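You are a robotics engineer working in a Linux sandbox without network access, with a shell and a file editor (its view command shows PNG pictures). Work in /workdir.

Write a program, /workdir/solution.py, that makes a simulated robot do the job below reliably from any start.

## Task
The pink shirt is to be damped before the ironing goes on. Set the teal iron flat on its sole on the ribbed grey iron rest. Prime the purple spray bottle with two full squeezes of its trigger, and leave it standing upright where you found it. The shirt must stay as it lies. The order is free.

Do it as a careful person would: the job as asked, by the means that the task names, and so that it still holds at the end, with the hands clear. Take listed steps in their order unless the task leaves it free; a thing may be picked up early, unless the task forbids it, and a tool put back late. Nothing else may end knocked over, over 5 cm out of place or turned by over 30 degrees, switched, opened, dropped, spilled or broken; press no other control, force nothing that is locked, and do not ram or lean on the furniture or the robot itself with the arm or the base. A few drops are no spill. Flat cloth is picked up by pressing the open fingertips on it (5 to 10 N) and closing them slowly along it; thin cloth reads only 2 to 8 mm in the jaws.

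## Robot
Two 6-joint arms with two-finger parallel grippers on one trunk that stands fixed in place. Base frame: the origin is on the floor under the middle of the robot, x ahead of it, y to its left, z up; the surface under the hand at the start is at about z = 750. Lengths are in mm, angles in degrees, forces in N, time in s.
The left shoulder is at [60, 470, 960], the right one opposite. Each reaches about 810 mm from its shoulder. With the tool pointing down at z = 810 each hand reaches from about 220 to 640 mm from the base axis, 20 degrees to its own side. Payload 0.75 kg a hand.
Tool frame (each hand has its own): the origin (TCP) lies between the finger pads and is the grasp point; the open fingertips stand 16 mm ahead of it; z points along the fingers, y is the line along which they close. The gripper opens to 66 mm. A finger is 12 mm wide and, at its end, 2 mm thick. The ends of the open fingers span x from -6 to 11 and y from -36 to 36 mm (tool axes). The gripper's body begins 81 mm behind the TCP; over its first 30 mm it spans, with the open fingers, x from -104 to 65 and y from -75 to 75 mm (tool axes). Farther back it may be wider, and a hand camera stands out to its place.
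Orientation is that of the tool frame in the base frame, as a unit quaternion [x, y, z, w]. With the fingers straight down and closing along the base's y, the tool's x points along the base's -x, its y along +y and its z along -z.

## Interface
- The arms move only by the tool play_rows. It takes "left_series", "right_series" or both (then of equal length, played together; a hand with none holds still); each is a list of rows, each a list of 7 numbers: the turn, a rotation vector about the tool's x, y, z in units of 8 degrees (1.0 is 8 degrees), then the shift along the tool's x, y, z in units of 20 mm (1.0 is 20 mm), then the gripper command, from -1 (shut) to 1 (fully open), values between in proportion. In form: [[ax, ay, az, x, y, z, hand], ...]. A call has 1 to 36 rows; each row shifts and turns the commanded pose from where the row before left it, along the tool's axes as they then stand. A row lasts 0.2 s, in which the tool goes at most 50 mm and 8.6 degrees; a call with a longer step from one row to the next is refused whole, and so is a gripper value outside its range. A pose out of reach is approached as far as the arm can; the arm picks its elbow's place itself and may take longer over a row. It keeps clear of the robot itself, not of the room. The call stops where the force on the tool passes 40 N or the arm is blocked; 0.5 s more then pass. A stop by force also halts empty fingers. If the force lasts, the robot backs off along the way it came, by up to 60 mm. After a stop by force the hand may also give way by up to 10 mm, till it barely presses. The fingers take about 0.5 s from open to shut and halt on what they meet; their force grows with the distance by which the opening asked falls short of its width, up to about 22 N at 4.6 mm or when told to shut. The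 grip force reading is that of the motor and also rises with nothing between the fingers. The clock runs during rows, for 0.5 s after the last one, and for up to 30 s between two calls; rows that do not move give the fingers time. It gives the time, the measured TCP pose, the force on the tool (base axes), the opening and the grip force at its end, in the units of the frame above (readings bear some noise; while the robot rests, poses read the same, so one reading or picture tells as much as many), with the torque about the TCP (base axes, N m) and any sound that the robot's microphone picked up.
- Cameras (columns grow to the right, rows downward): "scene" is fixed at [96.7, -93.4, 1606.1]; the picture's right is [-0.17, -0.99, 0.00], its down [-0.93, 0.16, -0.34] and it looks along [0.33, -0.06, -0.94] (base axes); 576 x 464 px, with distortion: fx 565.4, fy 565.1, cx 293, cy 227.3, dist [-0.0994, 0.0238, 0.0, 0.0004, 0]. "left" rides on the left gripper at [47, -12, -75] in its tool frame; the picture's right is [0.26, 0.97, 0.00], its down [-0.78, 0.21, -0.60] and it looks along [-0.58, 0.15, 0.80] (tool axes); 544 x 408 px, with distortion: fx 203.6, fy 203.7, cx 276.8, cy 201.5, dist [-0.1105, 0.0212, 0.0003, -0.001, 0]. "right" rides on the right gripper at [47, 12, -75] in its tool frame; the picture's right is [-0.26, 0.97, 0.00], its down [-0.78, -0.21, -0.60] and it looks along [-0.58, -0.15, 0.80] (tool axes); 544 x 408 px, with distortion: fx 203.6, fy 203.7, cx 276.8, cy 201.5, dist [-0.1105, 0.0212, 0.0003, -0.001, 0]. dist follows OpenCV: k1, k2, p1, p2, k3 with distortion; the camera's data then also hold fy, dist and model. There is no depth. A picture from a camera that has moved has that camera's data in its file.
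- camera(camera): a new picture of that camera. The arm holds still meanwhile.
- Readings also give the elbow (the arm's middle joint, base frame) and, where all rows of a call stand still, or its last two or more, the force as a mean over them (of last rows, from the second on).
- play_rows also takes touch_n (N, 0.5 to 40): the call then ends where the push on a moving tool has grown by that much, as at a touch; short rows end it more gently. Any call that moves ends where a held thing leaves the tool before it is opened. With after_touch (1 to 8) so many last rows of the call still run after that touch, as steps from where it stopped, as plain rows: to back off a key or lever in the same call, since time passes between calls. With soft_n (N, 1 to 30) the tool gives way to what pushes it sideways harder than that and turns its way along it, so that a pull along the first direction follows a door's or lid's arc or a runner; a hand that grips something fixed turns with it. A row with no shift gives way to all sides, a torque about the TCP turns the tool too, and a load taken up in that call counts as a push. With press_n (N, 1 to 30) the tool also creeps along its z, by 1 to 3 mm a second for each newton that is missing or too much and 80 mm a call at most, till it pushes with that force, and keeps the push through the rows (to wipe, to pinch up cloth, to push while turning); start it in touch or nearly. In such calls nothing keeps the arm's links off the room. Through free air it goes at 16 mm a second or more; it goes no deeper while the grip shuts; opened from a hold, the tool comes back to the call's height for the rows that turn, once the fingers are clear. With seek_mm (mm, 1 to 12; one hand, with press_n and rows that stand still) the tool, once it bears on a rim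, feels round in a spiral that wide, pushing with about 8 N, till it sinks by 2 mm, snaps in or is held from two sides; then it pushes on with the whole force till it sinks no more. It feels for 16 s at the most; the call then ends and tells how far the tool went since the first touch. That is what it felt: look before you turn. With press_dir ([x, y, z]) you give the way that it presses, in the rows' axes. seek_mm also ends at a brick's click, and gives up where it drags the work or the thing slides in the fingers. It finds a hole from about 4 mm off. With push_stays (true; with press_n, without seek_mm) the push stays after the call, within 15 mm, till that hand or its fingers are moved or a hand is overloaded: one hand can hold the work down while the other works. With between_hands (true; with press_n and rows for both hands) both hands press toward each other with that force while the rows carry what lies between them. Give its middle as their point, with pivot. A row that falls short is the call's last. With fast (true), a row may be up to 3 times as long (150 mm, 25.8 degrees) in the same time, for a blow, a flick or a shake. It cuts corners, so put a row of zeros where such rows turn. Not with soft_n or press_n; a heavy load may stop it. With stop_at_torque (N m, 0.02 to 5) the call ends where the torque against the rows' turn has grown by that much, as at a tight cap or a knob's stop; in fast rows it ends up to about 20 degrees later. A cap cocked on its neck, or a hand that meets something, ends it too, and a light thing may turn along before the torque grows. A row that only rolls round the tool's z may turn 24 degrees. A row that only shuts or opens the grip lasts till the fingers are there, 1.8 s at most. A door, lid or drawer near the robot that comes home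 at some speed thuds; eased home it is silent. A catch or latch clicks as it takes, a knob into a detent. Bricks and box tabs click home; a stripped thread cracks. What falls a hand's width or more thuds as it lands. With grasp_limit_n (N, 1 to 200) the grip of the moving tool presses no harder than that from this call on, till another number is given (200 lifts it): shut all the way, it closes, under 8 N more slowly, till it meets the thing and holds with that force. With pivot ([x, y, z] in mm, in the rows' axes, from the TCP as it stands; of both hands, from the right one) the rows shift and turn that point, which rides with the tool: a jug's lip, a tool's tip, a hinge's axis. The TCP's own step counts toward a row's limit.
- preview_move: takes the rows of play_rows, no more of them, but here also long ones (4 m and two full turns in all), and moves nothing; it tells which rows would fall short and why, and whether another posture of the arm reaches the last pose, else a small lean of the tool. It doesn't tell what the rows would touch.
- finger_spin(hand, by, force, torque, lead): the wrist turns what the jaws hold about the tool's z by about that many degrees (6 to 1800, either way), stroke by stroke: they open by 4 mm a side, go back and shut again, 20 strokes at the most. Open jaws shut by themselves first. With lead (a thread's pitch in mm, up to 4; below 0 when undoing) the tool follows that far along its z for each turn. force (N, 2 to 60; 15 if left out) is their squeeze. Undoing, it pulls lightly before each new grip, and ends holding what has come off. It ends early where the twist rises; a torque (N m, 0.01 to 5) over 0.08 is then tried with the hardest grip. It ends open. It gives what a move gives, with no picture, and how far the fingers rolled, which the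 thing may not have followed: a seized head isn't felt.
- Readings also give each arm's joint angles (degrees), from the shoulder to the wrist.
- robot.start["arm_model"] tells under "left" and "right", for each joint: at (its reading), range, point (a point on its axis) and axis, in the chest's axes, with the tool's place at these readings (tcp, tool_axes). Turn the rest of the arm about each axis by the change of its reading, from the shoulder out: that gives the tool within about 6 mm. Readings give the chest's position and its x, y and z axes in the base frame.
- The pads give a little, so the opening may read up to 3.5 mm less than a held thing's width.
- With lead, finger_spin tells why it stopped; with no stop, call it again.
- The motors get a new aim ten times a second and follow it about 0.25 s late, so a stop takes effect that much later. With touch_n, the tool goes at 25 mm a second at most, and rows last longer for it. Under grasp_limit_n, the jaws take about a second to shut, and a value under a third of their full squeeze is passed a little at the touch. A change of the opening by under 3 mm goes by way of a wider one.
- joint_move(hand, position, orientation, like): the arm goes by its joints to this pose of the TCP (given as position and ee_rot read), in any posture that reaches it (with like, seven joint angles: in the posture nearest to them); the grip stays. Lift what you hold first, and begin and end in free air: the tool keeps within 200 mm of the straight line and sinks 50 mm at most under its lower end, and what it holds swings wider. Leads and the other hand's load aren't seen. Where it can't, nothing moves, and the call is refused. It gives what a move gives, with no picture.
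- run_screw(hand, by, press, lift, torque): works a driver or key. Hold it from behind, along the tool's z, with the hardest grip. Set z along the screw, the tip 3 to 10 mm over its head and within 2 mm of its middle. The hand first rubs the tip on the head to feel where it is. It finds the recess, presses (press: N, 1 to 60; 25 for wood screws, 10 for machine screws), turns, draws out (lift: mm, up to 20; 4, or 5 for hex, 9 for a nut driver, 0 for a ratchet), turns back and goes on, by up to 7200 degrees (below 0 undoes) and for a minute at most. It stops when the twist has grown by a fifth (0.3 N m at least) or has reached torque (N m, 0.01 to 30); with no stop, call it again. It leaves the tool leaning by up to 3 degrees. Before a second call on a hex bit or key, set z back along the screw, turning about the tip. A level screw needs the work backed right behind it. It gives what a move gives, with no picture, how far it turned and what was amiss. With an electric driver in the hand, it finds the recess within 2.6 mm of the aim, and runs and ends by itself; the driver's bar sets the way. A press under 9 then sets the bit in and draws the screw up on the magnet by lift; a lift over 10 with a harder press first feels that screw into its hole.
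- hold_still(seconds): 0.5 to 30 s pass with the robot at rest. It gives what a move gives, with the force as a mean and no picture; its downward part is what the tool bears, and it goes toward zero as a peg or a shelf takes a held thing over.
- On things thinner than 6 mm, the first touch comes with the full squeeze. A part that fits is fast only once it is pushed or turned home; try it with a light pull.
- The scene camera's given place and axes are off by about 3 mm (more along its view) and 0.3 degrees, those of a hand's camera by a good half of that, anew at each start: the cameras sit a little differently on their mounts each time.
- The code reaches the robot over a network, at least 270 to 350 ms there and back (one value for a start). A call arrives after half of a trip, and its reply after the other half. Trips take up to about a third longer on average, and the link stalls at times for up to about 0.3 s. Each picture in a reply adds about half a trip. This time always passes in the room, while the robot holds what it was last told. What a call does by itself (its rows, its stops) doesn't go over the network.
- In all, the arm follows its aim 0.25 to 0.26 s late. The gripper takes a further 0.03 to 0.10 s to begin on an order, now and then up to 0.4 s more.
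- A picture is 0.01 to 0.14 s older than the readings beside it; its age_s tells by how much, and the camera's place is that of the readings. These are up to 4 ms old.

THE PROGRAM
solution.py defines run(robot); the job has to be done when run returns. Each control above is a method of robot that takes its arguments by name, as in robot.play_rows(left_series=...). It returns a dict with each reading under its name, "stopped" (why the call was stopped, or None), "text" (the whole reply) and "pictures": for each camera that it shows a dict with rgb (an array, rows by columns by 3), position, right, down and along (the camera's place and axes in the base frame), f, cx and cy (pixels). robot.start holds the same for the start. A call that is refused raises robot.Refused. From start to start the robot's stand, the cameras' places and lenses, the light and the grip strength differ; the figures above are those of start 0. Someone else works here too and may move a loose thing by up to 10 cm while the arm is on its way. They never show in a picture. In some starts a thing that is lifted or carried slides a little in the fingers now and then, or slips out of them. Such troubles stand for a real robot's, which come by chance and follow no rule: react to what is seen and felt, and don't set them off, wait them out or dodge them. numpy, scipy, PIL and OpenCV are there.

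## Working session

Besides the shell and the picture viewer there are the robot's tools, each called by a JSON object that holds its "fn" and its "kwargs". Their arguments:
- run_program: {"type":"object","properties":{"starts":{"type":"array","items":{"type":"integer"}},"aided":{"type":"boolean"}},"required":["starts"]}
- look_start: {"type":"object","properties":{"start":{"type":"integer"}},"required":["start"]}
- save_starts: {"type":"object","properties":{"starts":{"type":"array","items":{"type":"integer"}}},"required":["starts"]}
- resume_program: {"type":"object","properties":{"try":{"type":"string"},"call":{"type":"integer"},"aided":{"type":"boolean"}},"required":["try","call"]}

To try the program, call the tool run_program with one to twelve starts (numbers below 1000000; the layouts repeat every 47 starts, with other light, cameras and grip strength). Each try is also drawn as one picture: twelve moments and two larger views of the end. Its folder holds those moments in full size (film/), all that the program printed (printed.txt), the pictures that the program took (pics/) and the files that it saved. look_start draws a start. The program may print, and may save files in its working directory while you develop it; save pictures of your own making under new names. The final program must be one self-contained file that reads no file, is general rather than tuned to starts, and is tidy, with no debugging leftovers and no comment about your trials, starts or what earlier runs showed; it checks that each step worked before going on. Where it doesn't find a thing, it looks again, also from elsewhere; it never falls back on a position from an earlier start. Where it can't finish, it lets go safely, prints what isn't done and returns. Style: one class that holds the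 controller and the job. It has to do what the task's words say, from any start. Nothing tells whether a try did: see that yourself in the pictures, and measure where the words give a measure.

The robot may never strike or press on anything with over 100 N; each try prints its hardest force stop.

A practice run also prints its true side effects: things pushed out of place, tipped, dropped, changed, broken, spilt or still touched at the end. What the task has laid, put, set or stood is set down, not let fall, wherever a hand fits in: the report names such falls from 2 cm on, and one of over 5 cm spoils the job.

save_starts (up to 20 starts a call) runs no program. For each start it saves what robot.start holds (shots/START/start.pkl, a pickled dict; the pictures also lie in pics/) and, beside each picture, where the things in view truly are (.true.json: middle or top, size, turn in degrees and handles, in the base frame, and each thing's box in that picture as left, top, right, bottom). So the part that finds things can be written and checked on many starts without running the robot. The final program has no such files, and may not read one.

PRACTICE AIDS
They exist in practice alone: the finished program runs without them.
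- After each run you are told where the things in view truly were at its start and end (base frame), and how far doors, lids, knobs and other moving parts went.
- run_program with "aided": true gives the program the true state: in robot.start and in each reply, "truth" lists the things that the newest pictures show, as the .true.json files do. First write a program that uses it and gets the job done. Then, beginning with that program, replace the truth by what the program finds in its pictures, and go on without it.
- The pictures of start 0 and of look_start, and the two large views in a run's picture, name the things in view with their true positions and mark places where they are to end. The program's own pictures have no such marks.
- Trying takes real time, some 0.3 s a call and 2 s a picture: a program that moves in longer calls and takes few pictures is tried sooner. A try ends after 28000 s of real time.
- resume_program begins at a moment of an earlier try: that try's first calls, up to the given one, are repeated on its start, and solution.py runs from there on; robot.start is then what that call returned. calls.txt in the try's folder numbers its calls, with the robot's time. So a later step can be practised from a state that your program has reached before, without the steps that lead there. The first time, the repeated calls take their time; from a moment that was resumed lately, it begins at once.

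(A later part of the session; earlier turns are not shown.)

View /workdir/view/z_bot.png

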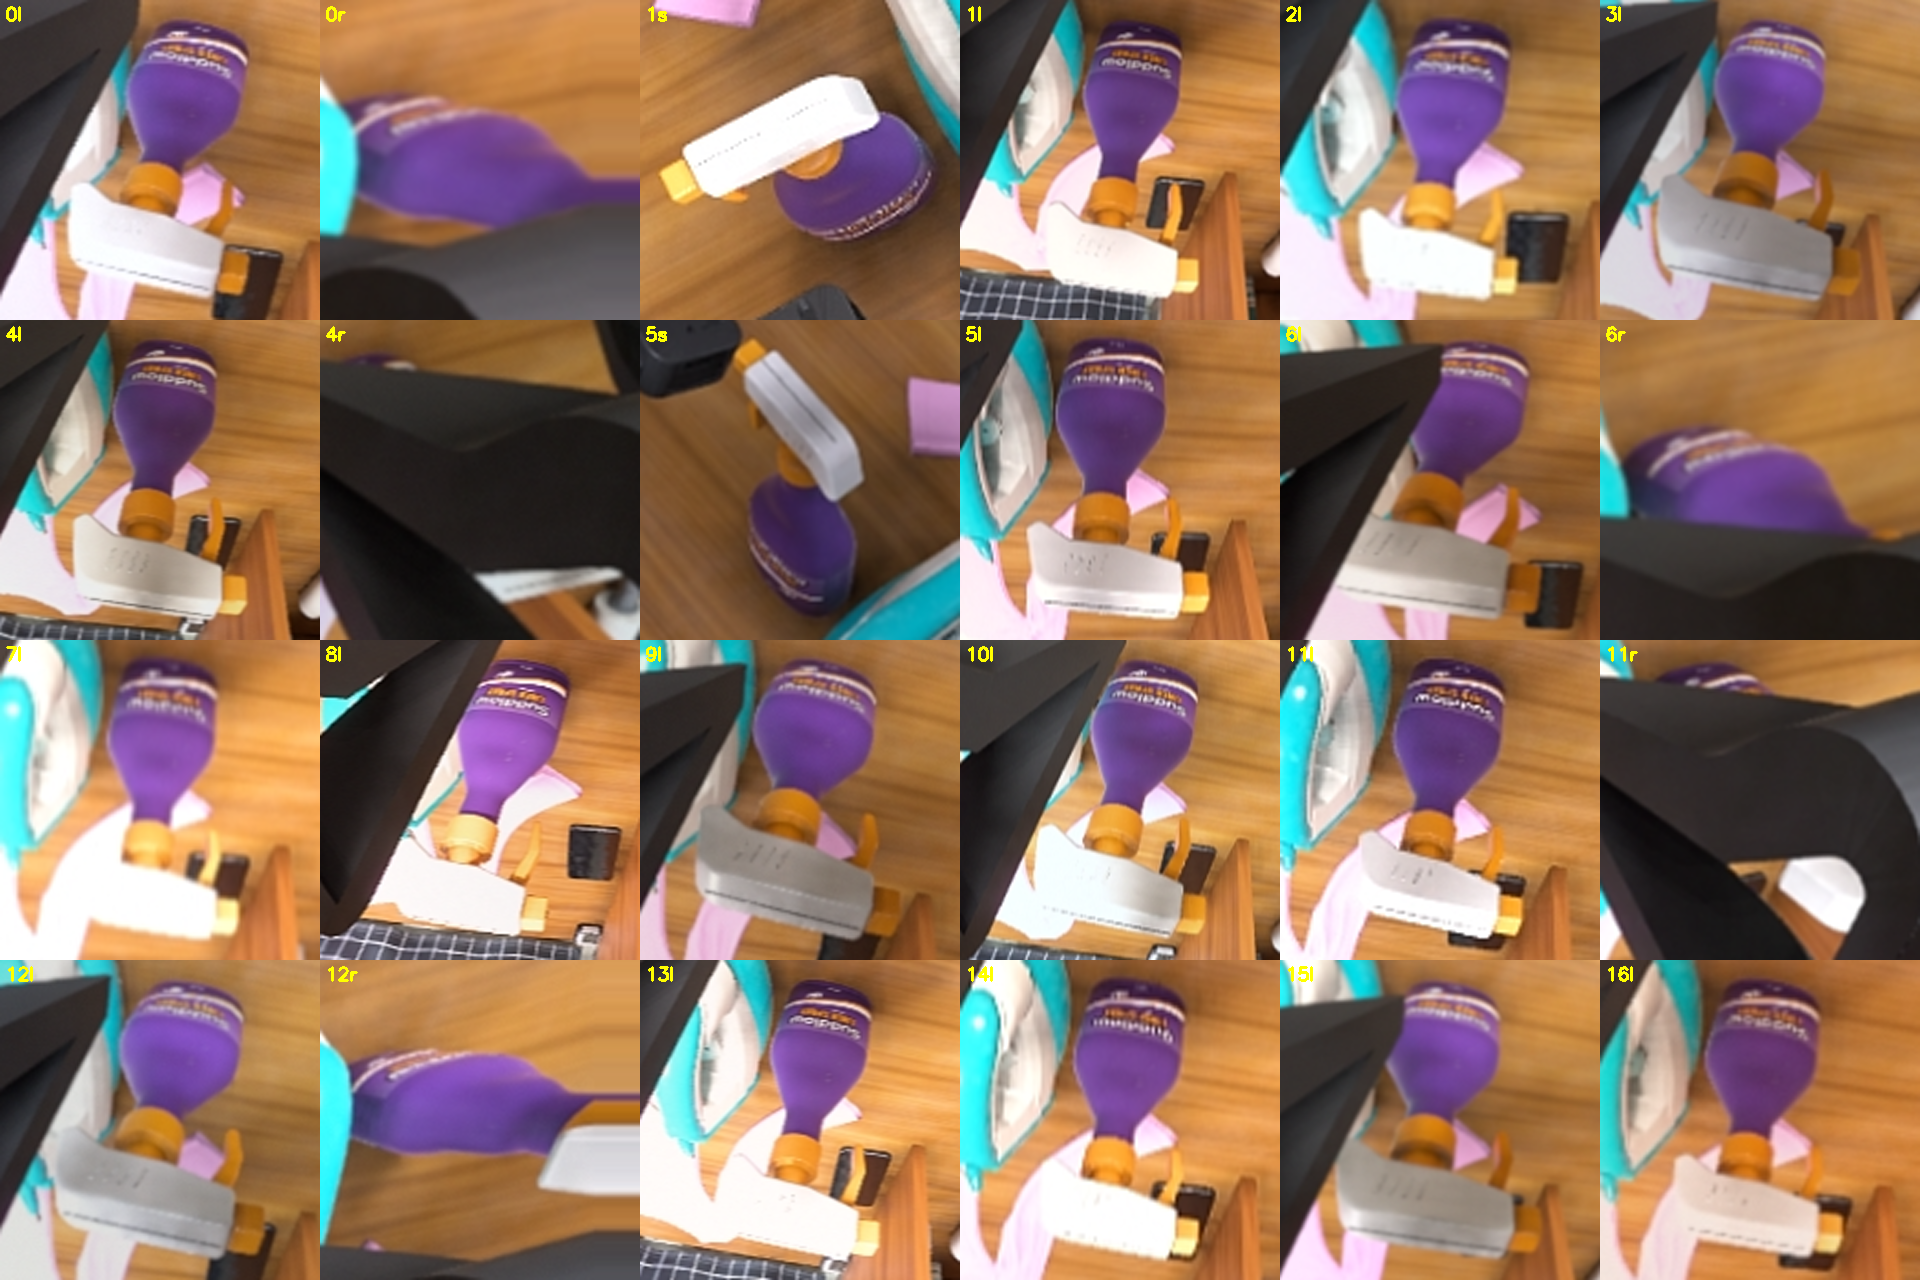

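View /workdir/view/z_iron.png

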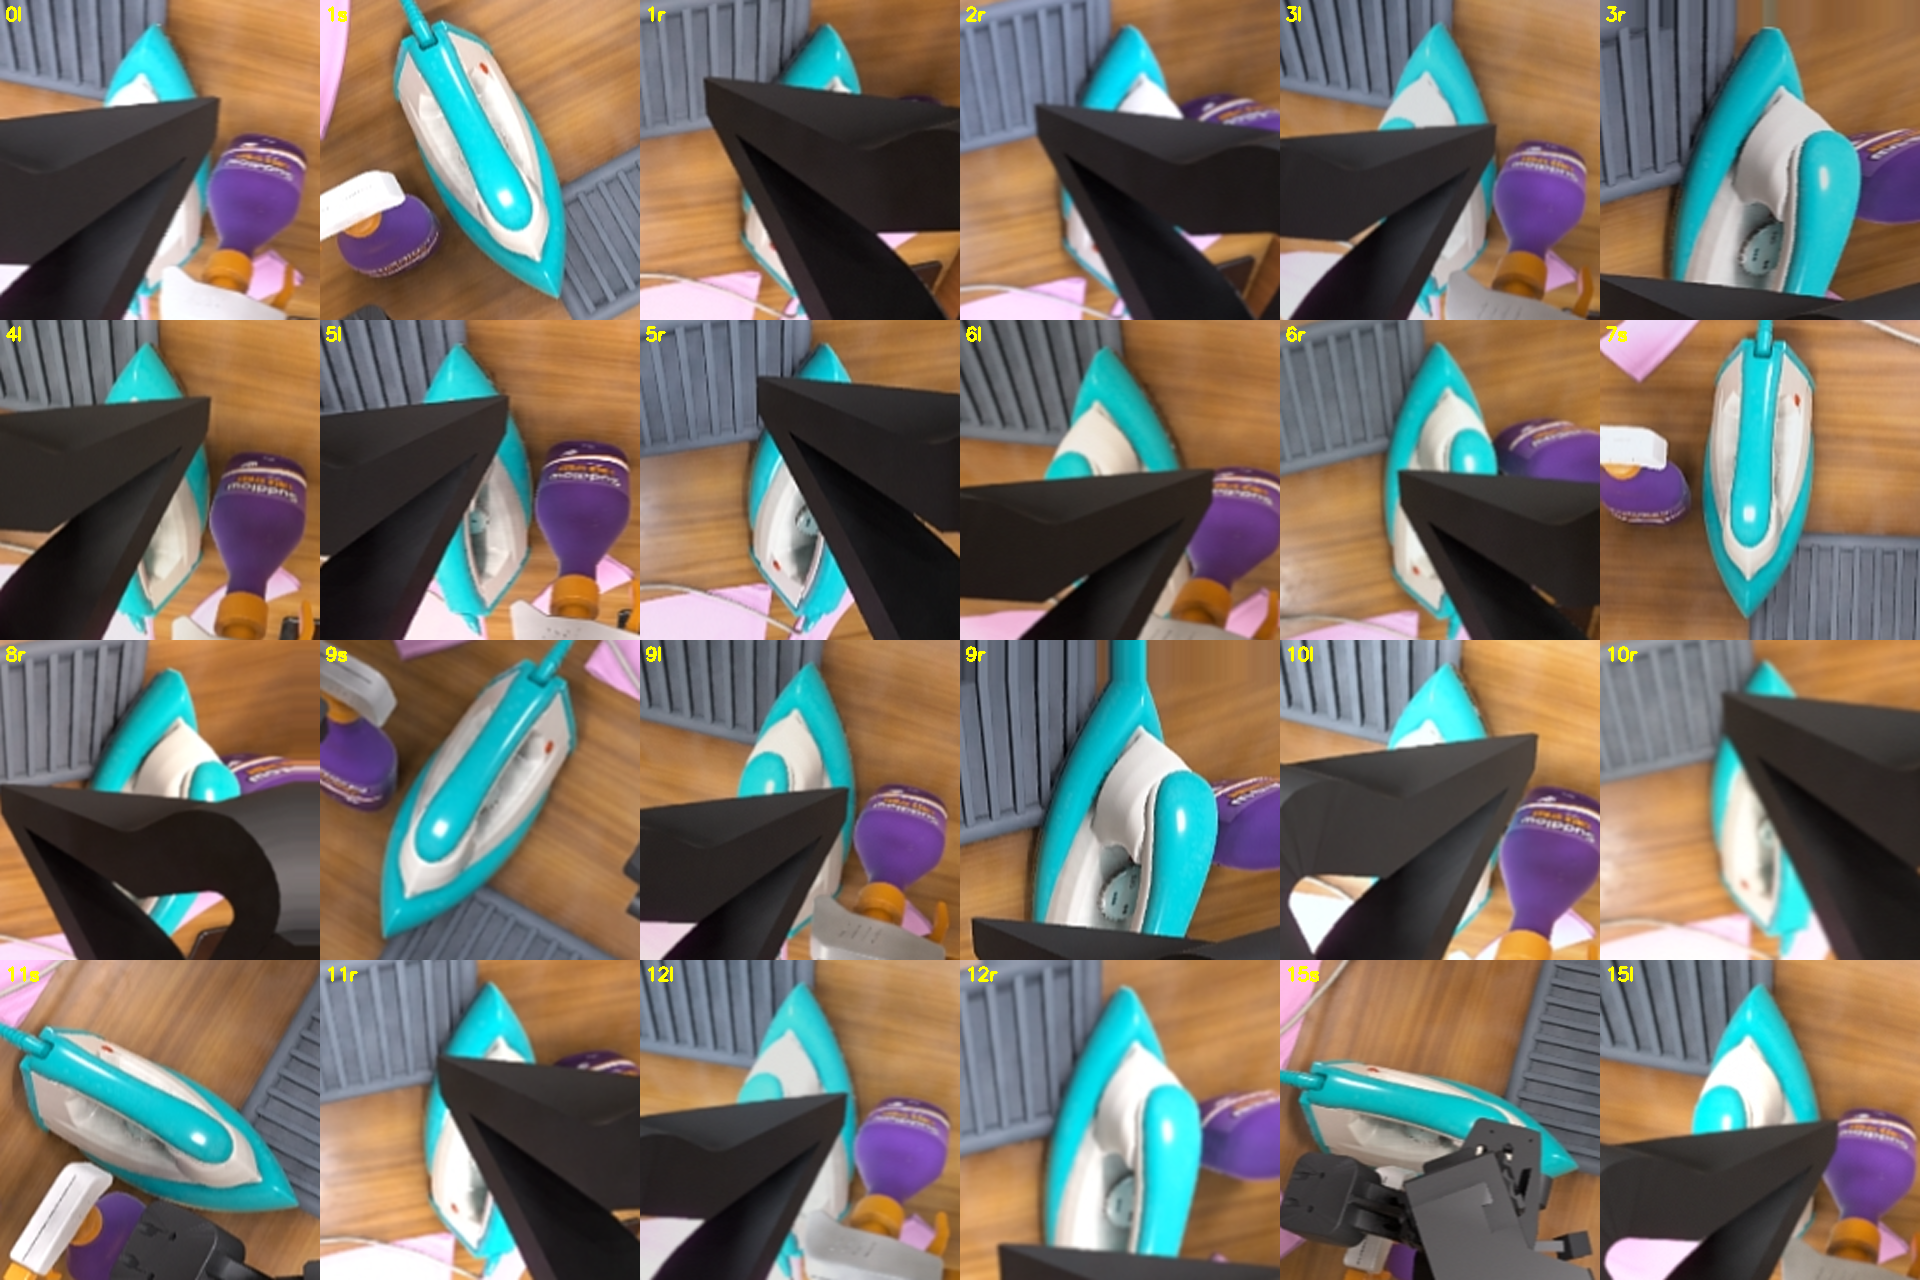

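```bash
cd /workdir; cat > dev/lib.py <<'E'
import numpy as np, cv2, pickle, json
from scipy.spatial.transform import Rotation as Rot
np.set_printoptions(precision=1, suppress=True, linewidth=160)
def unit(v): v=np.asarray(v,float); return v/np.linalg.norm(v)
def frame(z,y):
    z=unit(z); y=np.asarray(y,float); y=unit(y-z*(y@z)); return np.column_stack([np.cross(y,z),y,z])
def rz(d): return Rot.from_euler('z',d,degrees=True).as_matrix()
def ry(d): return Rot.from_euler('y',d,degrees=True).as_matrix()
def rx(d): return Rot.from_euler('x',d,degrees=True).as_matrix()
DOWN=frame([0,0,-1],[0,1,0])
def camR(p): return np.column_stack([p['right'],p['down'],p['along']])
def project(p,X):
    X=(np.atleast_2d(X)-p['position'])@camR(p)
    x=X[:,0]/X[:,2]; y=X[:,1]/X[:,2]; k1,k2,p1,p2,k3=p['dist']; r=x*x+y*y
    s=1+k1*r+k2*r*r+k3*r**3
    return np.column_stack([p['f']*(x*s+2*p1*x*y+p2*(r+2*x*x))+p['cx'],p['fy']*(y*s+p1*(r+2*y*y)+2*p2*x*y)+p['cy']])
def rays(p,uv):
    K=np.array([[p['f'],0,p['cx']],[0,p['fy'],p['cy']],[0,0,1]])
    n=cv2.undistortPointsIter(np.asarray(uv,float).reshape(-1,1,2),K,np.asarray(p['dist'],float),None,None,(3,50,1e-9)).reshape(-1,2)
    return np.column_stack([n,np.ones(len(n))])@camR(p).T
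def fk(m,q):
    R=np.eye(3); t=np.zeros(3); pts=[]
    for i in range(7):
        a=np.array(m['axis'][i]); p=np.array(m['point'][i]); pts.append(R@p+t)
        if not a.any(): continue
        Ri=Rot.from_rotvec(unit(a)*np.radians(q[i]-m['at'][i])).as_matrix()
        t=t+R@(p-Ri@p); R=R@Ri
    return R@np.array(m['tcp'])+t+[0,0,960], R@np.array(m['tool_axes']).T, np.array(pts)+[0,0,960]
def ik(m,p,R,q0):
    from scipy.optimize import least_squares
    idx=[0,1,3,4,5,6]; lo=np.array(m['range'])[idx,0]; hi=np.array(m['range'])[idx,1]
    def f(x):
        q=np.zeros(7); q[idx]=x; a,b,_=fk(m,q)
        return np.r_[a-p,200*Rot.from_matrix(R.T@b).as_rotvec()]
    r=least_squares(f,np.clip(np.array(q0,float)[idx],lo+1e-3,hi-1e-3),bounds=(lo,hi))
    q=np.zeros(7); q[idx]=r.x
    return q,np.linalg.norm(r.fun)
E
cat > dev/t1.py <<'E'
import sys; sys.path.insert(0,'dev')
from lib import *
d=pickle.load(open('shots/0/start.pkl','rb'))
m=d['arm_model']
for h in ('left','right'):
  for bx,by in ((450,15),(550,115),(550,65),(350,15),(650,115),(450,-85),(550,215)):
    for sy in (1,-1):
      for back in (0,120):
        R=frame([1,0,0],[0,sy,0]); q0=np.array(m[h]['at']); q0[4]=70 if h=='left' else -70
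        best=[]
        for q4 in (-70,70):
          for q6 in (-90,90):
            q0[4]=q4;q0[6]=q6
            q,e=ik(m[h],np.array([bx-back,by,920]),R,q0)
            if e<1 and not any(np.abs(q-b).max()<1 for b in best): best.append(q)
        print(h,bx,by,sy,back,*best)
for s in range(36):
    d=pickle.load(open(f'shots/{s}/start.pkl','rb'))
    print(s,d['left_position'],d['right_position'],d['scene']['position'] if 'scene' in d else d['pictures']['scene']['position'],round(d['pictures']['scene']['f']),round(d['pictures']['left']['f']),d['pictures']['scene']['rgb'].shape,d['pictures']['left']['rgb'].shape,d['left_width'])
E
python3 dev/t1.py
```

```text
left 450 15 1 0 [  67.3   48.5    0.    81.7 -105.1   72.8  132.5] [ 67.3  48.5   0.   81.7  74.9 -72.9 -47.5]
left 450 15 1 120 [ 81.2  43.9   0.   91.8 -96.3  83.8 136. ] [ 81.2  43.9   0.   91.8  83.7 -83.9 -44. ]
left 450 15 -1 0 [  67.3   48.6    0.    81.7 -105.2   72.9  -47.5] [ 67.3  48.6   0.   81.7  74.9 -72.9 132.5]
left 450 15 -1 120 [ 81.2  43.9   0.   91.8 -96.4  83.9 -44. ] [ 81.2  43.9   0.   91.8  83.7 -83.9 136. ]
left 550 115 1 0 [  50.7   43.6    0.    92.4 -120.5   63.9  143.2] [ 50.7  43.6   0.   92.4  59.6 -63.9 -36.8]
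left 550 115 1 120 [  64.4   36.     0.   109.7 -111.6   75.8  148.3] [ 64.4  36.    0.  109.7  68.4 -75.8 -31.7]
left 550 115 -1 0 [  50.7   43.7    0.    92.3 -120.5   64.   -36.8] [ 50.7  43.7   0.   92.3  59.5 -64.  143.2]
left 550 115 -1 120 [  64.4   36.     0.   109.7 -111.6   75.9  -31.7] [ 64.4  36.    0.  109.7  68.4 -75.9 148.3]
left 550 65 1 0 [  54.4   49.3    0.    80.1 -114.4   63.2  135.2] [ 54.4  49.3   0.   80.1  65.6 -63.2 -44.8]
left 550 65 1 120 [  67.2   41.2    0.    97.8 -107.6   75.2  141.2] [ 67.2  41.2   0.   97.8  72.4 -75.2 -38.8]
left 550 65 -1 0 [  54.4   49.3    0.    80.  -114.5   63.3  -44.7] [ 54.4  49.3   0.   80.   65.5 -63.3 135.2]
left 550 65 -1 120 [  67.2   41.2    0.    97.8 -107.6   75.3  -38.7] [ 67.2  41.2   0.   97.8  72.4 -75.3 141.2]
left 350 15 1 0 [ 78.8  44.4   0.   90.8 -98.   82.1 135.7] [ 78.8  44.4   0.   90.8  82.  -82.1 -44.3]
left 350 15 1 120 [ 93.7  43.3   0.   93.1 -87.3  92.5 136.4] [ 93.8  43.3   0.   93.1  92.8 -92.5 -43.6]
left 350 15 -1 0 [ 78.8  44.4   0.   90.8 -98.1  82.1 -44.3] [ 78.8  44.4   0.   90.8  82.  -82.2 135.7]
left 350 15 -1 120 [ 93.7  43.3   0.   93.1 -87.3  92.6 -43.5] [ 93.8  43.3   0.   93.1  92.7 -92.6 136.4]
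left 650 115 1 0 [  42.3   54.2    0.    69.6 -121.4   52.   134.8] [ 42.3  54.2   0.   69.6  58.6 -52.  -45.2]
left 650 115 1 120 [  52.7   42.1    0.    95.9 -119.5   66.   144.3] [ 52.7  42.    0.   95.9  60.6 -66.  -35.7]
left 650 115 -1 0 [  42.3   54.3    0.    69.6 -121.5   52.1  -45.1] [ 42.3  54.3   0.   69.6  58.5 -52.1 134.8]
left 650 115 -1 120 [  52.7   42.1    0.    95.9 -119.5   66.1  -35.7] [ 52.7  42.1   0.   95.9  60.5 -66.1 144.3]
left 450 -85 1 0 [ 71.1  68.9   0.   39.1 -96.   72.  108.9] [ 71.1  68.8   0.   39.1  84.  -72.  -71.1]
left 450 -85 1 120 [ 82.8  60.8   0.   55.7 -93.2  83.5 116.7] [ 82.8  60.8   0.   55.7  86.8 -83.5 -63.3]
left 450 -85 -1 0 [ 71.1  68.9   0.   39.1 -96.1  72.  -71.1] [ 71.1  68.9   0.   39.1  83.9 -72.1 108.9]
left 450 -85 -1 120 [ 82.8  60.9   0.   55.7 -93.3  83.6 -63.3] [ 82.8  60.9   0.   55.7  86.7 -83.6 116.7]
left 550 215 1 0 [  41.3   35.2    0.   111.5 -133.6   65.6  156.5] [ 41.3  35.2   0.  111.5  46.5 -65.6 -23.5]
left 550 215 1 120 [  56.3   27.8    0.   129.9 -121.7   77.8  161.1] [ 56.3  27.8   0.  129.9  58.3 -77.8 -18.9]
left 550 215 -1 0 [  41.3   35.2    0.   111.5 -133.6   65.7  -23.5] [ 41.3  35.2   0.  111.5  46.4 -65.7 156.5]
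left 550 215 -1 120 [  56.3   27.8    0.   129.9 -121.7   77.9  -18.9] [ 56.3  27.8   0.  129.9  58.3 -77.9 161.1]
right 450 15 1 0 [  68.6   53.1    0.    72.1 -102.7   72.6  127. ] [ 68.6  53.1   0.   72.1  77.3 -72.6 -53. ]
right 450 15 1 120 [ 81.8  48.1   0.   82.7 -95.4  83.7 131.1] [ 81.8  48.1   0.   82.8  84.6 -83.7 -48.9]
right 450 15 -1 0 [  68.6   53.1    0.    72.  -102.8   72.6  -53. ] [ 68.6  53.1   0.   72.   77.2 -72.7 127. ]
right 450 15 -1 120 [ 81.8  48.1   0.   82.7 -95.4  83.8 -48.9] [ 81.8  48.1   0.   82.7  84.6 -83.8 131.1]
right 550 115 1 0
right 550 115 1 120
right 550 115 -1 0
right 550 115 -1 120
right 550 65 1 0
right 550 65 1 120 [ 72.3  61.3   0.   54.7 -97.9  74.2 117.1] [ 72.3  61.3   0.   54.7  82.1 -74.2 -62.9]
right 550 65 -1 0
right 550 65 -1 120 [ 72.3  61.4   0.   54.6 -98.   74.2 -62.9] [ 72.3  61.4   0.   54.7  82.  -74.2 117.1]
right 350 15 1 0 [ 79.5  48.6   0.   81.7 -96.8  81.9 130.7] [ 79.5  48.6   0.   81.7  83.2 -81.9 -49.3]
right 350 15 1 120 [ 93.5  47.5   0.   84.1 -87.6  92.6 131.5] [ 93.5  47.4   0.   84.1  92.4 -92.6 -48.5]
right 350 15 -1 0 [ 79.5  48.6   0.   81.7 -96.9  82.  -49.3] [ 79.5  48.6   0.   81.7  83.1 -82.  130.7]
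right 350 15 -1 120 [ 93.5  47.5   0.   84.  -87.7  92.6 -48.5] [ 93.5  47.5   0.   84.1  92.3 -92.7 131.5]
right 650 115 1 0
right 650 115 1 120
right 650 115 -1 0
right 650 115 -1 120
right 450 -85 1 0 [  63.7   40.     0.   100.5 -110.8   73.6  143.5] [ 63.7  40.    0.  100.5  69.2 -73.6 -36.5]
right 450 -85 1 120 [ 79.6  35.7   0.  110.3 -98.6  84.2 146.4] [ 79.7  35.7   0.  110.3  81.4 -84.2 -33.6]
right 450 -85 -1 0 [  63.7   40.1    0.   100.4 -110.9   73.7  -36.5] [ 63.7  40.    0.  100.4  69.1 -73.7 143.5]
right 450 -85 -1 120 [ 79.7  35.8   0.  110.2 -98.6  84.3 -33.6] [ 79.7  35.8   0.  110.2  81.4 -84.3 146.4]
right 550 215 1 0
right 550 215 1 120
right 550 215 -1 0
right 550 215 -1 120
0 [286.4, 47.9, 1047.0] [348.3, -320.9, 1067.4] [  96.7  -93.4 1606.1] 565 204 (464, 576, 3) (408, 544, 3) 66.1
1 [336.9, 108.3, 977.2] [376.2, -183.2, 1017.5] [ 358.7   -1.2 1649.3] 572 204 (464, 576, 3) (408, 544, 3) 66.1
2 [272.2, 100.3, 1072.6] [415.7, -223.7, 995.7] [ 345.9    7.6 1665.8] 572 204 (464, 576, 3) (408, 544, 3) 65.6
3 [346.7, 70.4, 978.3] [383.5, -281.5, 1009.4] [ -14.1 -207.2 1931.5] 572 204 (464, 576, 3) (408, 544, 3) 65.8
4 [347.6, 65.8, 979.6] [318.9, -154.9, 1068.9] [ 231.1  236.4 1930.3] 572 204 (464, 576, 3) (408, 544, 3) 65.9
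5 [333.8, 118.2, 1014.1] [325.9, -137.1, 994.3] [ 244.8 -187.  1628.8] 516 204 (464, 576, 3) (408, 544, 3) 66.0
6 [349.4, 57.1, 996.2] [347.2, -234.2, 1056.8] [ 161.6  -97.5 1627.5] 523 204 (464, 576, 3) (408, 544, 3) 65.8
7 [272.6, 99.8, 1074.4] [317.0, -158.8, 1035.2] [ 358.9  -40.7 1651.5] 483 204 (464, 576, 3) (408, 544, 3) 65.8
8 [329.6, 129.1, 989.3] [450.0, -264.3, 984.3] [ 216.7 -217.4 1612.9] 520 204 (464, 576, 3) (408, 544, 3) 66.0
9 [346.3, 75.0, 1015.8] [399.4, -259.6, 1000.3] [ 184.2 -148.5 1629.9] 497 204 (464, 576, 3) (408, 544, 3) 65.9
10 [345.4, 78.5, 982.3] [312.6, -166.8, 1056.0] [ 283.9 -235.6 1630.2] 564 204 (464, 576, 3) (408, 544, 3) 65.8
11 [273.8, 96.4, 1067.5] [325.0, -140.2, 1033.2] [ 271.2  115.5 1624.5] 572 204 (464, 576, 3) (408, 544, 3) 65.9
12 [352.8, 34.5, 1005.4] [389.7, -296.6, 1082.0] [ 148.7 -318.  1604.4] 572 204 (464, 576, 3) (408, 544, 3) 65.9
13 [337.4, 107.1, 989.7] [319.8, -151.9, 1043.8] [ 342.8 -104.8 1648. ] 488 204 (464, 576, 3) (408, 544, 3) 65.7
14 [284.8, 55.6, 1078.0] [317.5, -157.6, 1075.4] [1042.5 -127.4 1350.3] 559 204 (464, 576, 3) (408, 544, 3) 66.0
15 [347.3, 70.6, 992.6] [344.7, -236.7, 1009.3] [ 257.5  116.8 1608.4] 572 204 (464, 576, 3) (408, 544, 3) 65.9
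16 [283.5, 61.4, 1075.8] [318.5, -155.0, 1064.0] [ 299.2  -46.3 1641.5] 516 204 (464, 576, 3) (408, 544, 3) 66.0
17 [275.4, 91.1, 1074.4] [387.8, -156.3, 957.0] [ 139.7  -65.4 1972.6] 572 204 (464, 576, 3) (408, 544, 3) 65.9
18 [285.2, 51.6, 1059.5] [344.7, -237.1, 1022.6] [ 153.6  -52.8 1982.2] 572 204 (464, 576, 3) (408, 544, 3) 65.8
19 [335.0, 115.5, 1041.5] [373.9, -186.2, 996.9] [ 361.3  -25.4 1651.2] 483 204 (464, 576, 3) (408, 544, 3) 65.9
20 [343.1, 89.2, 1037.4] [320.7, -149.5, 1045.6] [ 294.9 -237.4 1622.9] 572 204 (464, 576, 3) (408, 544, 3) 66.0
21 [345.9, 76.0, 980.8] [438.0, -240.1, 980.2] [ 158.2 -219.5 1615.4] 520 204 (464, 576, 3) (408, 544, 3) 65.8
22 [285.2, 55.2, 1045.7] [307.1, -176.5, 1065.3] [ 297.7   94.3 1614.8] 572 204 (464, 576, 3) (408, 544, 3) 65.9
23 [337.9, 106.0, 1023.1] [332.7, -120.8, 1006.8] [ 306.    95.6 1634.7] 571 204 (464, 576, 3) (408, 544, 3) 65.9
24 [352.9, 27.7, 955.6] [437.5, -377.9, 1056.0] [ 112.9 -306.6 1604.5] 572 204 (464, 576, 3) (408, 544, 3) 65.8
25 [337.0, 109.7, 1027.5] [376.2, -183.0, 998.6] [ 357.  -123.9 1648.4] 500 204 (464, 576, 3) (408, 544, 3) 66.1
26 [282.9, 64.5, 1057.8] [404.2, -275.9, 1038.1] [ 188.  -159.6 1600.5] 521 204 (464, 576, 3) (408, 544, 3) 65.9
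27 [339.9, 98.0, 977.5] [387.7, -228.0, 983.9] [ 196.8  -85.8 1634.2] 511 204 (464, 576, 3) (408, 544, 3) 66.0
28 [280.2, 76.1, 1077.1] [423.5, -268.0, 998.5] [ 196.  -105.2 1621.6] 512 204 (464, 576, 3) (408, 544, 3) 66.0
29 [271.6, 102.4, 1065.5] [325.0, -139.3, 1023.7] [ 184.3  140.6 1595.7] 572 204 (464, 576, 3) (408, 544, 3) 65.7
30 [263.7, 120.3, 1086.6] [330.5, -127.2, 1054.3] [ 335.1   54.9 1666. ] 572 204 (464, 576, 3) (408, 544, 3) 65.9
31 [333.5, 117.1, 996.8] [364.7, -206.3, 1017.6] [ 226.3   35.7 1614.6] 572 204 (464, 576, 3) (408, 544, 3) 66.1
32 [337.0, 109.2, 1034.6] [442.5, -301.9, 998.9] [  98.1 -158.1 1608.6] 516 204 (464, 576, 3) (408, 544, 3) 66.1
33 [333.6, 118.3, 986.1] [342.7, -240.2, 1060.3] [ 241.3   -6.  1635.1] 572 204 (464, 576, 3) (408, 544, 3) 66.1
34 [373.1, 188.9, 1018.1] [316.5, -159.4, 1084.1] [ 322.8  173.  1635.5] 572 204 (464, 576, 3) (408, 544, 3) 66.0
35 [339.5, 100.7, 1015.8] [321.9, -148.4, 1014.2] [ 368.4  -18.8 1643.1] 572 204 (464, 576, 3) (408, 544, 3) 66.0
```

```bash
cd /workdir; cat > dev/base.py <<'E'
import numpy as np, cv2, pickle, json
from scipy.spatial.transform import Rotation as Rot
np.set_printoptions(precision=1, suppress=True, linewidth=160)
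def unit(v): v=np.asarray(v,float); return v/np.linalg.norm(v)
def frame(z,y):
    z=unit(z); y=np.asarray(y,float); y=unit(y-z*(y@z)); return np.column_stack([np.cross(y,z),y,z])
def rz(d): return Rot.from_euler('z',d,degrees=True).as_matrix()
def ry(d): return Rot.from_euler('y',d,degrees=True).as_matrix()
def rx(d): return Rot.from_euler('x',d,degrees=True).as_matrix()
DOWN=frame([0,0,-1],[0,1,0])
class B:
    def __init__(s,robot):
        s.r=robot; s.st=robot.start; s.g={'left':1.0,'right':1.0}; s.log=[]
        s.cmd={h:s.pose(h) for h in ('left','right')}
    def pose(s,h): return np.array(s.st[h+'_position'],float), Rot.from_quat(s.st[h+'_ee_rot']).as_matrix()
    def rows(s,h,p,R,step=25,dstep=6,g=None):
        p0,R0=s.cmd[h]; w=Rot.from_matrix(R0.T@R).as_rotvec()
        n=max(1,int(np.ceil(max(np.linalg.norm(p-p0)/step,np.degrees(np.linalg.norm(w))/dstep))))
        if g is not None: s.g[h]=g
        out=[]
        for i in range(n):
            Ri=R0@Rot.from_rotvec(w*i/n).as_matrix()
            out.append([*(np.degrees(w)/n/8),*(Ri.T@(p-p0)/n/20),s.g[h]])
        return [[float(x) for x in r] for r in out]
    def go(s,h,p,R,step=25,dstep=6,g=None,say=True,**kw):
        p=np.array(p,float); rows=s.rows(h,p,R,step,dstep,g)
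        for i in range(0,len(rows),36):
            s.st=s.r.play_rows(**{h+'_series':rows[i:i+36]},**kw)
            if s.st['stopped']: break
        s.cmd[h]=(p,R)
        if say: s.say(h)
    def say(s,h,tag=''):
        a,b=s.pose(h); p,R=s.cmd[h]
        print(tag,h,'t',s.st['time'],'cmd',p,'err',a-p,'rot',np.degrees(Rot.from_matrix(b@R.T).as_rotvec()),'F',s.st[h+'_contact_force'],'M',s.st[h+'_moment'],'w',s.st[h+'_width'],s.st[h+'_grasp_force'],'q',s.st[h+'_joint angles'],s.st['stopped'],list(s.st.get('pictures',{})))
    def pic(s,c,tag=''):
        r=s.r.camera(camera=c); s.log.append((tag,c,r,{k:v for k,v in s.st.items() if k!='pictures'})); return r
    def save(s): pickle.dump(s.log,open('log.pkl','wb'))
    def truth(s,r,name):
        for t in r.get('truth',[]):
            if t['name']==name: return t
E
cat > dev/e1.py <<'E'
def run(robot):
    b=B(robot)
    print(robot.start['truth'])
    bot=np.array(b.truth(robot.start,'linen spray')['centre']); ir=np.array(b.truth(robot.start,'iron')['centre'])
    b.go('left',[300,380,1080],DOWN); print(b.st['text']); print(b.st.keys())
    b.go('right',[300,-400,1080],DOWN)
    for i in range(2): b.go('right',[300,-400,1080],DOWN)
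    r=b.pic('scene','clear'); print(r.keys()); print(r['text'])
    H=frame([1,0,0],[0,-1,0])
    b.go('left',[330,200,1050],DOWN)
    print(robot.preview_move(left_series=b.rows('left',np.array([bot[0]-150,bot[1]+7,930]),frame([1,0,0],[0,1,0]),40,8))['text'])
    H=frame([1,0,0],[0,1,0])
    b.go('left',[bot[0]-170,bot[1]+7,1000],H); b.pic('left','b0')
    for d,dy,z in ((150,7,920),(100,7,920),(60,7,920),(60,7,890),(60,7,950),(60,40,920),(60,-25,920),(100,7,880)):
        b.go('left',[bot[0]-d,bot[1]+dy,z],H); b.pic('left',f'b{d}_{dy}_{z}')
    b.pic('scene','near')
    for a in (-30,-60,-90):
        b.go('left',bot*[1,1,0]+[0,0,920]+rz(a)@[-130,0,0],rz(a)@H); b.pic('left',f'a{a}')
    b.go('left',[300,380,1080],DOWN)
    for dx,dy,z in ((0,-40,1040),(33,0,1000),(33,0,940)):
        b.go('right',[ir[0]+dx,ir[1]+dy,z+60],rz(0)@DOWN); b.pic('right',f'i{dx}_{z}')
    b.go('right',[ir[0]+33,ir[1]-150,1050],DOWN)
    for a in (45,90):
      b.go('right',[ir[0],ir[1]-90,980],rz(a)@DOWN); b.pic('right',f'ia{a}')
    b.go('right',[ir[0],ir[1]-120,900],rz(90)@DOWN); b.pic('right',f'ia90low')
    b.go('right',[ir[0]+20,ir[1]-140,850],rz(90)@ry(-20)@DOWN); b.pic('right',f'ia90low2')
    b.go('right',[ir[0]-80,ir[1]-130,950],rz(90)@DOWN); b.pic('right',f'rest')
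    b.save()
E
cat dev/base.py dev/e1.py > solution.py
```

```text
(no output)
```

{"fn": "run_program", "kwargs": {"starts": [4], "aided": true}}

```text
start 4: the program ran to its end; ended at 66 s after 50 calls; force stops 0; side effects: none; picture: runs/003_start4/film.png
truly, at the start (base frame, mm): iron middle [510.0, -57.0, 817.0], turned 179.0 degrees; silicone iron rest middle [410.0, -180.0, 755.0], turned -90.0 degrees; linen spray trigger middle [500.0, 89.0, 930.0], turned to -0.0 degrees (shut 0.0, open 20.0); linen spray middle [500.0, 58.0, 862.0], turned -90.0 degrees; heat dial middle [525.0, -57.0, 817.0], turned to 0.0 degrees (shut 0.0, open 270.0); cord guard middle [652.0, -60.0, 842.0], turned to -10.0 degrees (shut -10.0, open 100.0); iron plug middle [360.0, -470.0, 755.0], turned 0.0 degrees
truly, at the end (base frame, mm): iron middle [510.0, -57.0, 817.0], turned 179.0 degrees; silicone iron rest middle [410.0, -180.0, 755.0], turned -90.0 degrees; linen spray trigger middle [500.0, 89.0, 930.0], turned to -0.0 degrees (shut 0.0, open 20.0); heat dial middle [525.0, -57.0, 817.0], turned to 0.0 degrees (shut 0.0, open 270.0); linen spray middle [500.0, 58.0, 862.0], turned -90.0 degrees; cord guard middle [652.0, -60.0, 842.0], turned to -10.0 degrees (shut -10.0, open 100.0); iron cord middle [546.0, -409.0, 616.0]
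truly, parts that move: linen spray trigger turns from 0 (shut) to 20 (open) degrees: -0 at the start, -0 to -0 on the way, -0 at the end; heat dial turns from 0 (shut) to 270 (open) degrees: 0 at the start, 0 to 0 on the way, 0 at the end; cord guard turns from -10 (shut) to 100 (open) degrees: -10 at the start, -10 to -10 on the way, -10 at the end; socket switch turns from -12 (shut) to 12 (open) degrees: 12 at the start, 12 to 12 on the way, 12 at the end
105.9, 78.9, 146.1] None []
 left t 34.0 cmd [387.4 123.  920. ] err [ 1.8 -0.3 -5.9] rot [0.7 0.2 0.4] F [4.1, -7.3, -11.6] M [-0.14, -0.23, 0.11] w 65.9 0.0 q [58.0, 27.6, 0.0, 132.6, -150.0, 72.0, 169.7] None []
 left t 35.8 cmd [435.  170.6 920. ] err [-34.  -37.1  -4.8] rot [ 0.9 -0.1 22.7] F [5.0, -7.0, -10.6] M [-0.02, -0.07, 0.12] w 65.9 0.1 q [49.8, 26.4, 0.0, 135.1, -166.7, 71.2, 175.1] None []
 left t 37.5 cmd [500. 188. 920.] err [-98.  -53.8  -4.8] rot [ 1.4 -0.7 51.8] F [3.4, -6.9, -12.4] M [-0.18, -0.22, 0.16] w 65.9 0.0 q [49.0, 26.2, 0.0, 135.2, -168.5, 70.8, 175.2] None []
 left t 43.0 cmd [ 300.  380. 1080.] err [-175.2 -282.2    0.1] rot [-0.2 -1.9 51.3] F [-3.2, 12.7, -8.2] M [-0.29, -0.12, -0.04] w 65.9 0.1 q [81.1, 3.9, 0.0, 81.4, -1.8, 95.0, 132.3] None []
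 right t 46.3 cmd [ 510.  -97. 1100.] err [-48.3 -71.6  -5. ] rot [ 0.   0.7 -0.1] F [-9.2, -8.3, -5.3] M [-0.06, 0.18, 0.09] w 65.9 0.0 q [36.7, 42.3, 0.0, 17.0, 0.6, 121.3, 37.0] None []
 right t 47.8 cmd [ 543.  -57. 1060.] err [ -78.5 -108.    36.8] rot [ 0.9 -0.3 -0.1] F [-5.8, -5.4, -2.4] M [0.28, -0.21, 0.06] w 65.9 0.1 q [36.8, 43.7, 0.0, 13.9, 0.6, 121.5, 37.2] None []
 right t 49.9 cmd [ 543.  -57. 1000.] err [ -78.  -107.2   12.8] rot [-1.   2.2 -0.2] F [21.0, 15.3, 5.0] M [-0.12, 0.35, 0.03] w 65.9 0.1 q [36.9, 34.4, 0.0, 48.2, 0.5, 99.8, 37.2] None []
 right t 52.6 cmd [ 543. -207. 1050.] err [ -74.3 -103.8   20.1] rot [0.1 1.  0. ] F [19.1, 7.9, 6.4] M [0.16, -0.41, -0.07] w 65.9 0.0 q [21.1, 17.0, 0.0, 65.3, 0.4, 98.7, 21.1] None []
 right t 55.1 cmd [ 510. -147.  980.] err [ -76.6 -107.3   23.3] rot [-0.2  1.  -0.5] F [15.5, 7.5, 4.3] M [-0.34, 0.29, -0.03] w 65.9 0.0 q [29.8, 15.2, 0.0, 80.7, 0.4, 85.1, -14.7] None []
 right t 58.3 cmd [ 510. -147.  980.] err [ -77.8 -106.4   22.9] rot [-0.2  1.1  0. ] F [14.6, 7.8, 4.3] M [-0.24, 0.18, -0.01] w 65.9 0.0 q [30.1, 15.2, 0.0, 80.8, 0.3, 85.0, -60.0] None []
 right t 60.6 cmd [ 510. -177.  900.] err [ -78.4 -104.6   31.9] rot [0.3 0.3 0. ] F [6.8, 4.5, 4.1] M [-0.28, 0.26, 0.01] w 65.9 0.0 q [26.7, 15.0, 0.0, 95.1, 0.4, 70.1, -63.4] None []
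 right t 62.8 cmd [ 530. -197.  850.] err [ -78.  -103.6   37. ] rot [ 0.2 -0.7  0.2] F [2.1, 0.8, 6.1] M [-0.14, 0.35, 0.21] w 65.9 0.1 q [14.4, 17.2, 0.0, 103.8, 23.7, 55.7, -88.9] None []
 right t 65.4 cmd [ 430. -187.  950.] err [ -79.6 -107.5   21.6] rot [-0.2  1.3 -0.2] F [1.2, 1.0, -9.0] M [0.24, -0.24, -0.03] w 65.9 0.1 q [30.8, -0.5, 0.0, 107.8, 0.5, 73.9, -59.3] None []
```

```bash
cd /workdir; ls runs/003_start4 runs/003_start4/pics; cut -c1-330 runs/003_start4/printed.txt | head -80 | tail -79; head -20 runs/003_start4/calls.txt | cut -c1-200
```

```text
runs/003_start4:
calls.txt
film
film.png
log.pkl
pics
printed.txt
solution.py

runs/003_start4/pics:
000_left.json
000_left.png
000_right.json
000_right.png
000_scene.json
000_scene.png
006_scene.json
006_scene.png
011_left.json
011_left.png
013_left.json
013_left.png
015_left.json
015_left.png
018_left.json
018_left.png
020_left.json
020_left.png
022_left.json
022_left.png
025_left.json
025_left.png
027_left.json
027_left.png
029_left.json
029_left.png
030_scene.json
030_scene.png
032_left.json
032_left.png
034_left.json
034_left.png
037_left.json
037_left.png
041_right.json
041_right.png
043_right.json
043_right.png
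046_right.json
046_right.png
050_right.json
050_right.png
052_right.json
052_right.png
055_right.json
055_right.png
057_right.json
057_right.png
059_right.json
059_right.png
[{'name': 'iron', 'centre': [510.0, -57.0, 817.0], 'size': [246.0, 108.0, 118.0], 'yaw': 179.0, 'tilt': 6, 'foot_top_z': [745.0, 888.0], 'handles': [[543.0, -58.0, 858.0]]}, {'name': 'silicone iron rest', 'centre': [410.0, -180.0, 755.0], 'size': [250.0, 130.0, 11.0], 'yaw': -90.0, 'tilt': 0, 'foot_top_z': [750.0, 761.0]}, {'nam
 left t 3.5 cmd [ 300.  380. 1080.] err [ 1.6 -0.5 -0.8] rot [-0.3  0.5  0.1] F [10.0, -3.4, 3.7] M [-0.04, -0.3, 0.0] w 65.9 0.1 q [20.2, -18.9, 0.0, 105.9, 0.4, 93.3, 20.3] None []
time: 3.5
left_position: [301.6, 379.5, 1079.2]
left_ee_rot: [-0.001, 1.0, -0.003, -0.004]
left_contact_force: [10.0, -3.4, 3.7]
left_moment: [-0.04, -0.3, 0.0]
left_width: 65.9
left_grasp_force: 0.1
left_joint angles: [20.2, -18.9, 0.0, 105.9, 0.4, 93.3, 20.3]
left_elbow: [22.9, 482.1, 1263.2]
right_position: [319.0, -154.7, 1069.2]
right_ee_rot: [0.0, 1.0, -0.004, -0.002]
right_contact_force: [-3.0, -3.2, -2.8]
right_moment: [0.18, -0.07, 0.01]
right_width: 65.9
right_grasp_force: 0.0
right_joint angles: [50.7, 10.0, 0.0, 75.4, -0.1, 95.1, 50.6]
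right_elbow: [128.6, -383.0, 1244.0]
left joints allow a turn about the tool's z of: [190.0, -150.0]
chest position: [0.1, -0.1, 959.9]
chest axes: [[1.0, 0.0, 0.0], [0.0, 1.0, 0.0], [0.0, 0.0, 1.0]]
dict_keys(['stopped', 'text', 'time', 'left_position', 'left_ee_rot', 'left_contact_force', 'left_moment', 'left_width', 'left_grasp_force', 'left_joint angles', 'left_elbow', 'right_position', 'right_ee_rot', 'right_contact_force', 'right_moment', 'right_width', 'right_grasp_force', 'right_joint angles', 'right_elbow', "left jo
 right t 6.3 cmd [ 300. -400. 1080.] err [ 2.8  1.9 -2.6] rot [ 0.5  0.3 -0.1] F [11.3, 4.8, 4.3] M [0.04, -0.44, -0.05] w 65.9 0.1 q [16.0, -19.8, 0.0, 107.0, 0.6, 93.0, 16.1] None []
 right t 7.4 cmd [ 300. -400. 1080.] err [ 2.9  1.3 -2.7] rot [ 0.5  0.3 -0.2] F [10.9, 3.9, 3.8] M [0.01, -0.43, -0.05] w 65.9 0.0 q [15.8, -19.8, 0.0, 107.1, 0.6, 93.0, 16.0] None []
 right t 8.5 cmd [ 300. -400. 1080.] err [ 2.7  1.2 -2.8] rot [ 0.5  0.3 -0.2] F [10.5, 4.8, 2.6] M [-0.01, -0.43, -0.01] w 65.9 0.1 q [15.8, -19.9, 0.0, 107.1, 0.6, 93.0, 16.0] None []
dict_keys(['stopped', 'text', 'taken', 'truth', 'pictures'])
taken
 left t 11.4 cmd [ 330.  200. 1050.] err [-2.1  3.6  2.5] rot [-0.2  0.1  0.1] F [-7.7, 8.5, -6.7] M [-0.11, 0.06, 0.0] w 65.9 0.1 q [44.6, 3.5, 0.0, 87.2, 0.4, 89.2, 44.7] None []
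every row is in reach
 left t 15.7 cmd [ 330.   65. 1000.] err [0.8 4.1 3.5] rot [-0.3  0.3  0.2] F [-1.8, 12.2, 3.2] M [0.03, 0.27, -0.05] w 65.9 0.0 q [80.0, 25.8, 0.0, 106.0, -96.3, 82.4, 132.4] None []
 left t 17.9 cmd [350.  65. 920.] err [-0.5  2.5  5.8] rot [-0.1 -0.2  0.4] F [-4.2, 11.0, 5.7] M [0.04, -0.13, 0.31] w 65.9 0.1 q [77.5, 37.4, 0.0, 104.7, -99.7, 82.7, 142.9] None []
 left t 19.6 cmd [400.  65. 920.] err [-0.8  3.4  4.4] rot [-0.4 -0.2  0.4] F [-4.8, 11.1, 5.3] M [-0.1, -0.12, 0.33] w 65.9 0.1 q [70.9, 39.1, 0.0, 101.3, -104.6, 78.3, 142.4] None []
 left t 21.5 cmd [440.  65. 920.] err [-0.6  2.6  4. ] rot [-0.4  0.   0.4] F [-6.1, 11.4, 6.1] M [-0.07, -0.09, 0.29] w 65.9 0.0 q [66.0, 41.0, 0.0, 97.2, -108.0, 74.5, 141.0] None []
 left t 23.4 cmd [440.  65. 890.] err [0.1 1.5 4.3] rot [-0.2  0.2  0.2] F [-4.9, 10.1, 6.0] M [-0.05, 0.35, -0.06] w 65.9 0.0 q [65.9, 45.2, 0.0, 96.1, -108.8, 75.1, 143.8] None []
 left t 25.4 cmd [440.  65. 950.] err [  1.    1.1 -11.1] rot [0.9 0.3 0.4] F [5.3, -12.2, -8.4] M [0.02, -0.33, 0.1] w 65.9 0.1 q [65.9, 39.0, 0.0, 96.9, -107.3, 73.5, 137.4] None []
 left t 27.2 cmd [440.  98. 920.] err [ 0.8 -0.1 -6.5] rot [0.5 0.6 0.2] F [3.8, -10.7, -6.0] M [-0.02, 0.39, -0.1] w 65.9 0.1 q [64.1, 38.9, 0.0, 104.3, -110.6, 74.4, 145.3] None []
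 left t 29.1 cmd [440.  33. 920.] err [1.7 3.7 4.8] rot [-0.2 -0.2  0.3] F [-4.1, 13.6, 4.3] M [0.03, -0.34, 0.14] w 65.9 0.1 q [67.3, 44.9, 0.0, 88.7, -106.0, 74.1, 136.1] None []
 left t 31.2 cmd [400.  65. 880.] err [ 3.6 -1.8  7.8] rot [-0.7 -0.2  0.1] F [2.3, -2.1, 3.7] M [0.05, 0.25, -0.25] w 65.9 0.1 q [70.5, 45.2, 0.0, 98.6, -105.9, 78.9, 146.1] None []
 left t 34.0 cmd [387.4 123.  920. ] err [ 1.8 -0.3 -5.9] rot [0.7 0.2 0.4] F [4.1, -7.3, -11.6] M [-0.14, -0.23, 0.11] w 65.9 0.0 q [58.0, 27.6, 0.0, 132.6, -150.0, 72.0, 169.7] None []
 left t 35.8 cmd [435.  170.6 920. ] err [-34.  -37.1  -4.8] rot [ 0.9 -0.1 22.7] F [5.0, -7.0, -10.6] M [-0.02, -0.07, 0.12] w 65.9 0.1 q [49.8, 26.4, 0.0, 135.1, -166.7, 71.2, 175.1] None []
 left t 37.5 cmd [500. 188. 920.] err [-98.  -53.8  -4.8] rot [ 1.4 -0.7 51.8] F [3.4, -6.9, -12.4] M [-0.18, -0.22, 0.16] w 65.9 0.0 q [49.0, 26.2, 0.0, 135.2, -168.5, 70.8, 175.2] None []
 left t 43.0 cmd [ 300.  380. 1080.] err [-175.2 -282.2    0.1] rot [-0.2 -1.9 51.3] F [-3.2, 12.7, -8.2] M [-0.29, -0.12, -0.04] w 65.9 0.1 q [81.1, 3.9, 0.0, 81.4, -1.8, 95.0, 132.3] None []
 right t 46.3 cmd [ 510.  -97. 1100.] err [-48.3 -71.6  -5. ] rot [ 0.   0.7 -0.1] F [-9.2, -8.3, -5.3] M [-0.06, 0.18, 0.09] w 65.9 0.0 q [36.7, 42.3, 0.0, 17.0, 0.6, 121.3, 37.0] None []
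 right t 47.8 cmd [ 543.  -57. 1060.] err [ -78.5 -108.    36.8] rot [ 0.9 -0.3 -0.1] F [-5.8, -5.4, -2.4] M [0.28, -0.21, 0.06] w 65.9 0.1 q [36.8, 43.7, 0.0, 13.9, 0.6, 121.5, 37.2] None []
 right t 49.9 cmd [ 543.  -57. 1000.] err [ -78.  -107.2   12.8] rot [-1.   2.2 -0.2] F [21.0, 15.3, 5.0] M [-0.12, 0.35, 0.03] w 65.9 0.1 q [36.9, 34.4, 0.0, 48.2, 0.5, 99.8, 37.2] None []
 right t 52.6 cmd [ 543. -207. 1050.] err [ -74.3 -103.8   20.1] rot [0.1 1.  0. ] F [19.1, 7.9, 6.4] M [0.16, -0.41, -0.07] w 65.9 0.0 q [21.1, 17.0, 0.0, 65.3, 0.4, 98.7, 21.1] None []
 right t 55.1 cmd [ 510. -147.  980.] err [ -76.6 -107.3   23.3] rot [-0.2  1.  -0.5] F [15.5, 7.5, 4.3] M [-0.34, 0.29, -0.03] w 65.9 0.0 q [29.8, 15.2, 0.0, 80.7, 0.4, 85.1, -14.7] None []
 right t 58.3 cmd [ 510. -147.  980.] err [ -77.8 -106.4   22.9] rot [-0.2  1.1  0. ] F [14.6, 7.8, 4.3] M [-0.24, 0.18, -0.01] w 65.9 0.0 q [30.1, 15.2, 0.0, 80.8, 0.3, 85.0, -60.0] None []
 right t 60.6 cmd [ 510. -177.  900.] err [ -78.4 -104.6   31.9] rot [0.3 0.3 0. ] F [6.8, 4.5, 4.1] M [-0.28, 0.26, 0.01] w 65.9 0.0 q [26.7, 15.0, 0.0, 95.1, 0.4, 70.1, -63.4] None []
 right t 62.8 cmd [ 530. -197.  850.] err [ -78.  -103.6   37. ] rot [ 0.2 -0.7  0.2] F [2.1, 0.8, 6.1] M [-0.14, 0.35, 0.21] w 65.9 0.1 q [14.4, 17.2, 0.0, 103.8, 23.7, 55.7, -88.9] None []
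 right t 65.4 cmd [ 430. -187.  950.] err [ -79.6 -107.5   21.6] rot [-0.2  1.3 -0.2] F [1.2, 1.0, -9.0] M [0.24, -0.24, -0.03] w 65.9 0.1 q [30.8, -0.5, 0.0, 107.8, 0.5, 73.9, -59.3] None []
1 3.5 s play_rows
2 6.3 s play_rows
3 7.4 s play_rows
4 8.5 s play_rows
5 8.8 s camera
6 11.4 s play_rows
7 11.8 s preview_move
8 15.7 s play_rows
9 16.0 s camera
10 17.9 s play_rows
11 18.2 s camera
12 19.6 s play_rows
13 20.1 s camera
14 21.5 s play_rows
15 21.9 s camera
16 23.4 s play_rows
17 23.8 s camera
18 25.4 s play_rows
19 25.8 s camera
20 27.2 s play_rows
```

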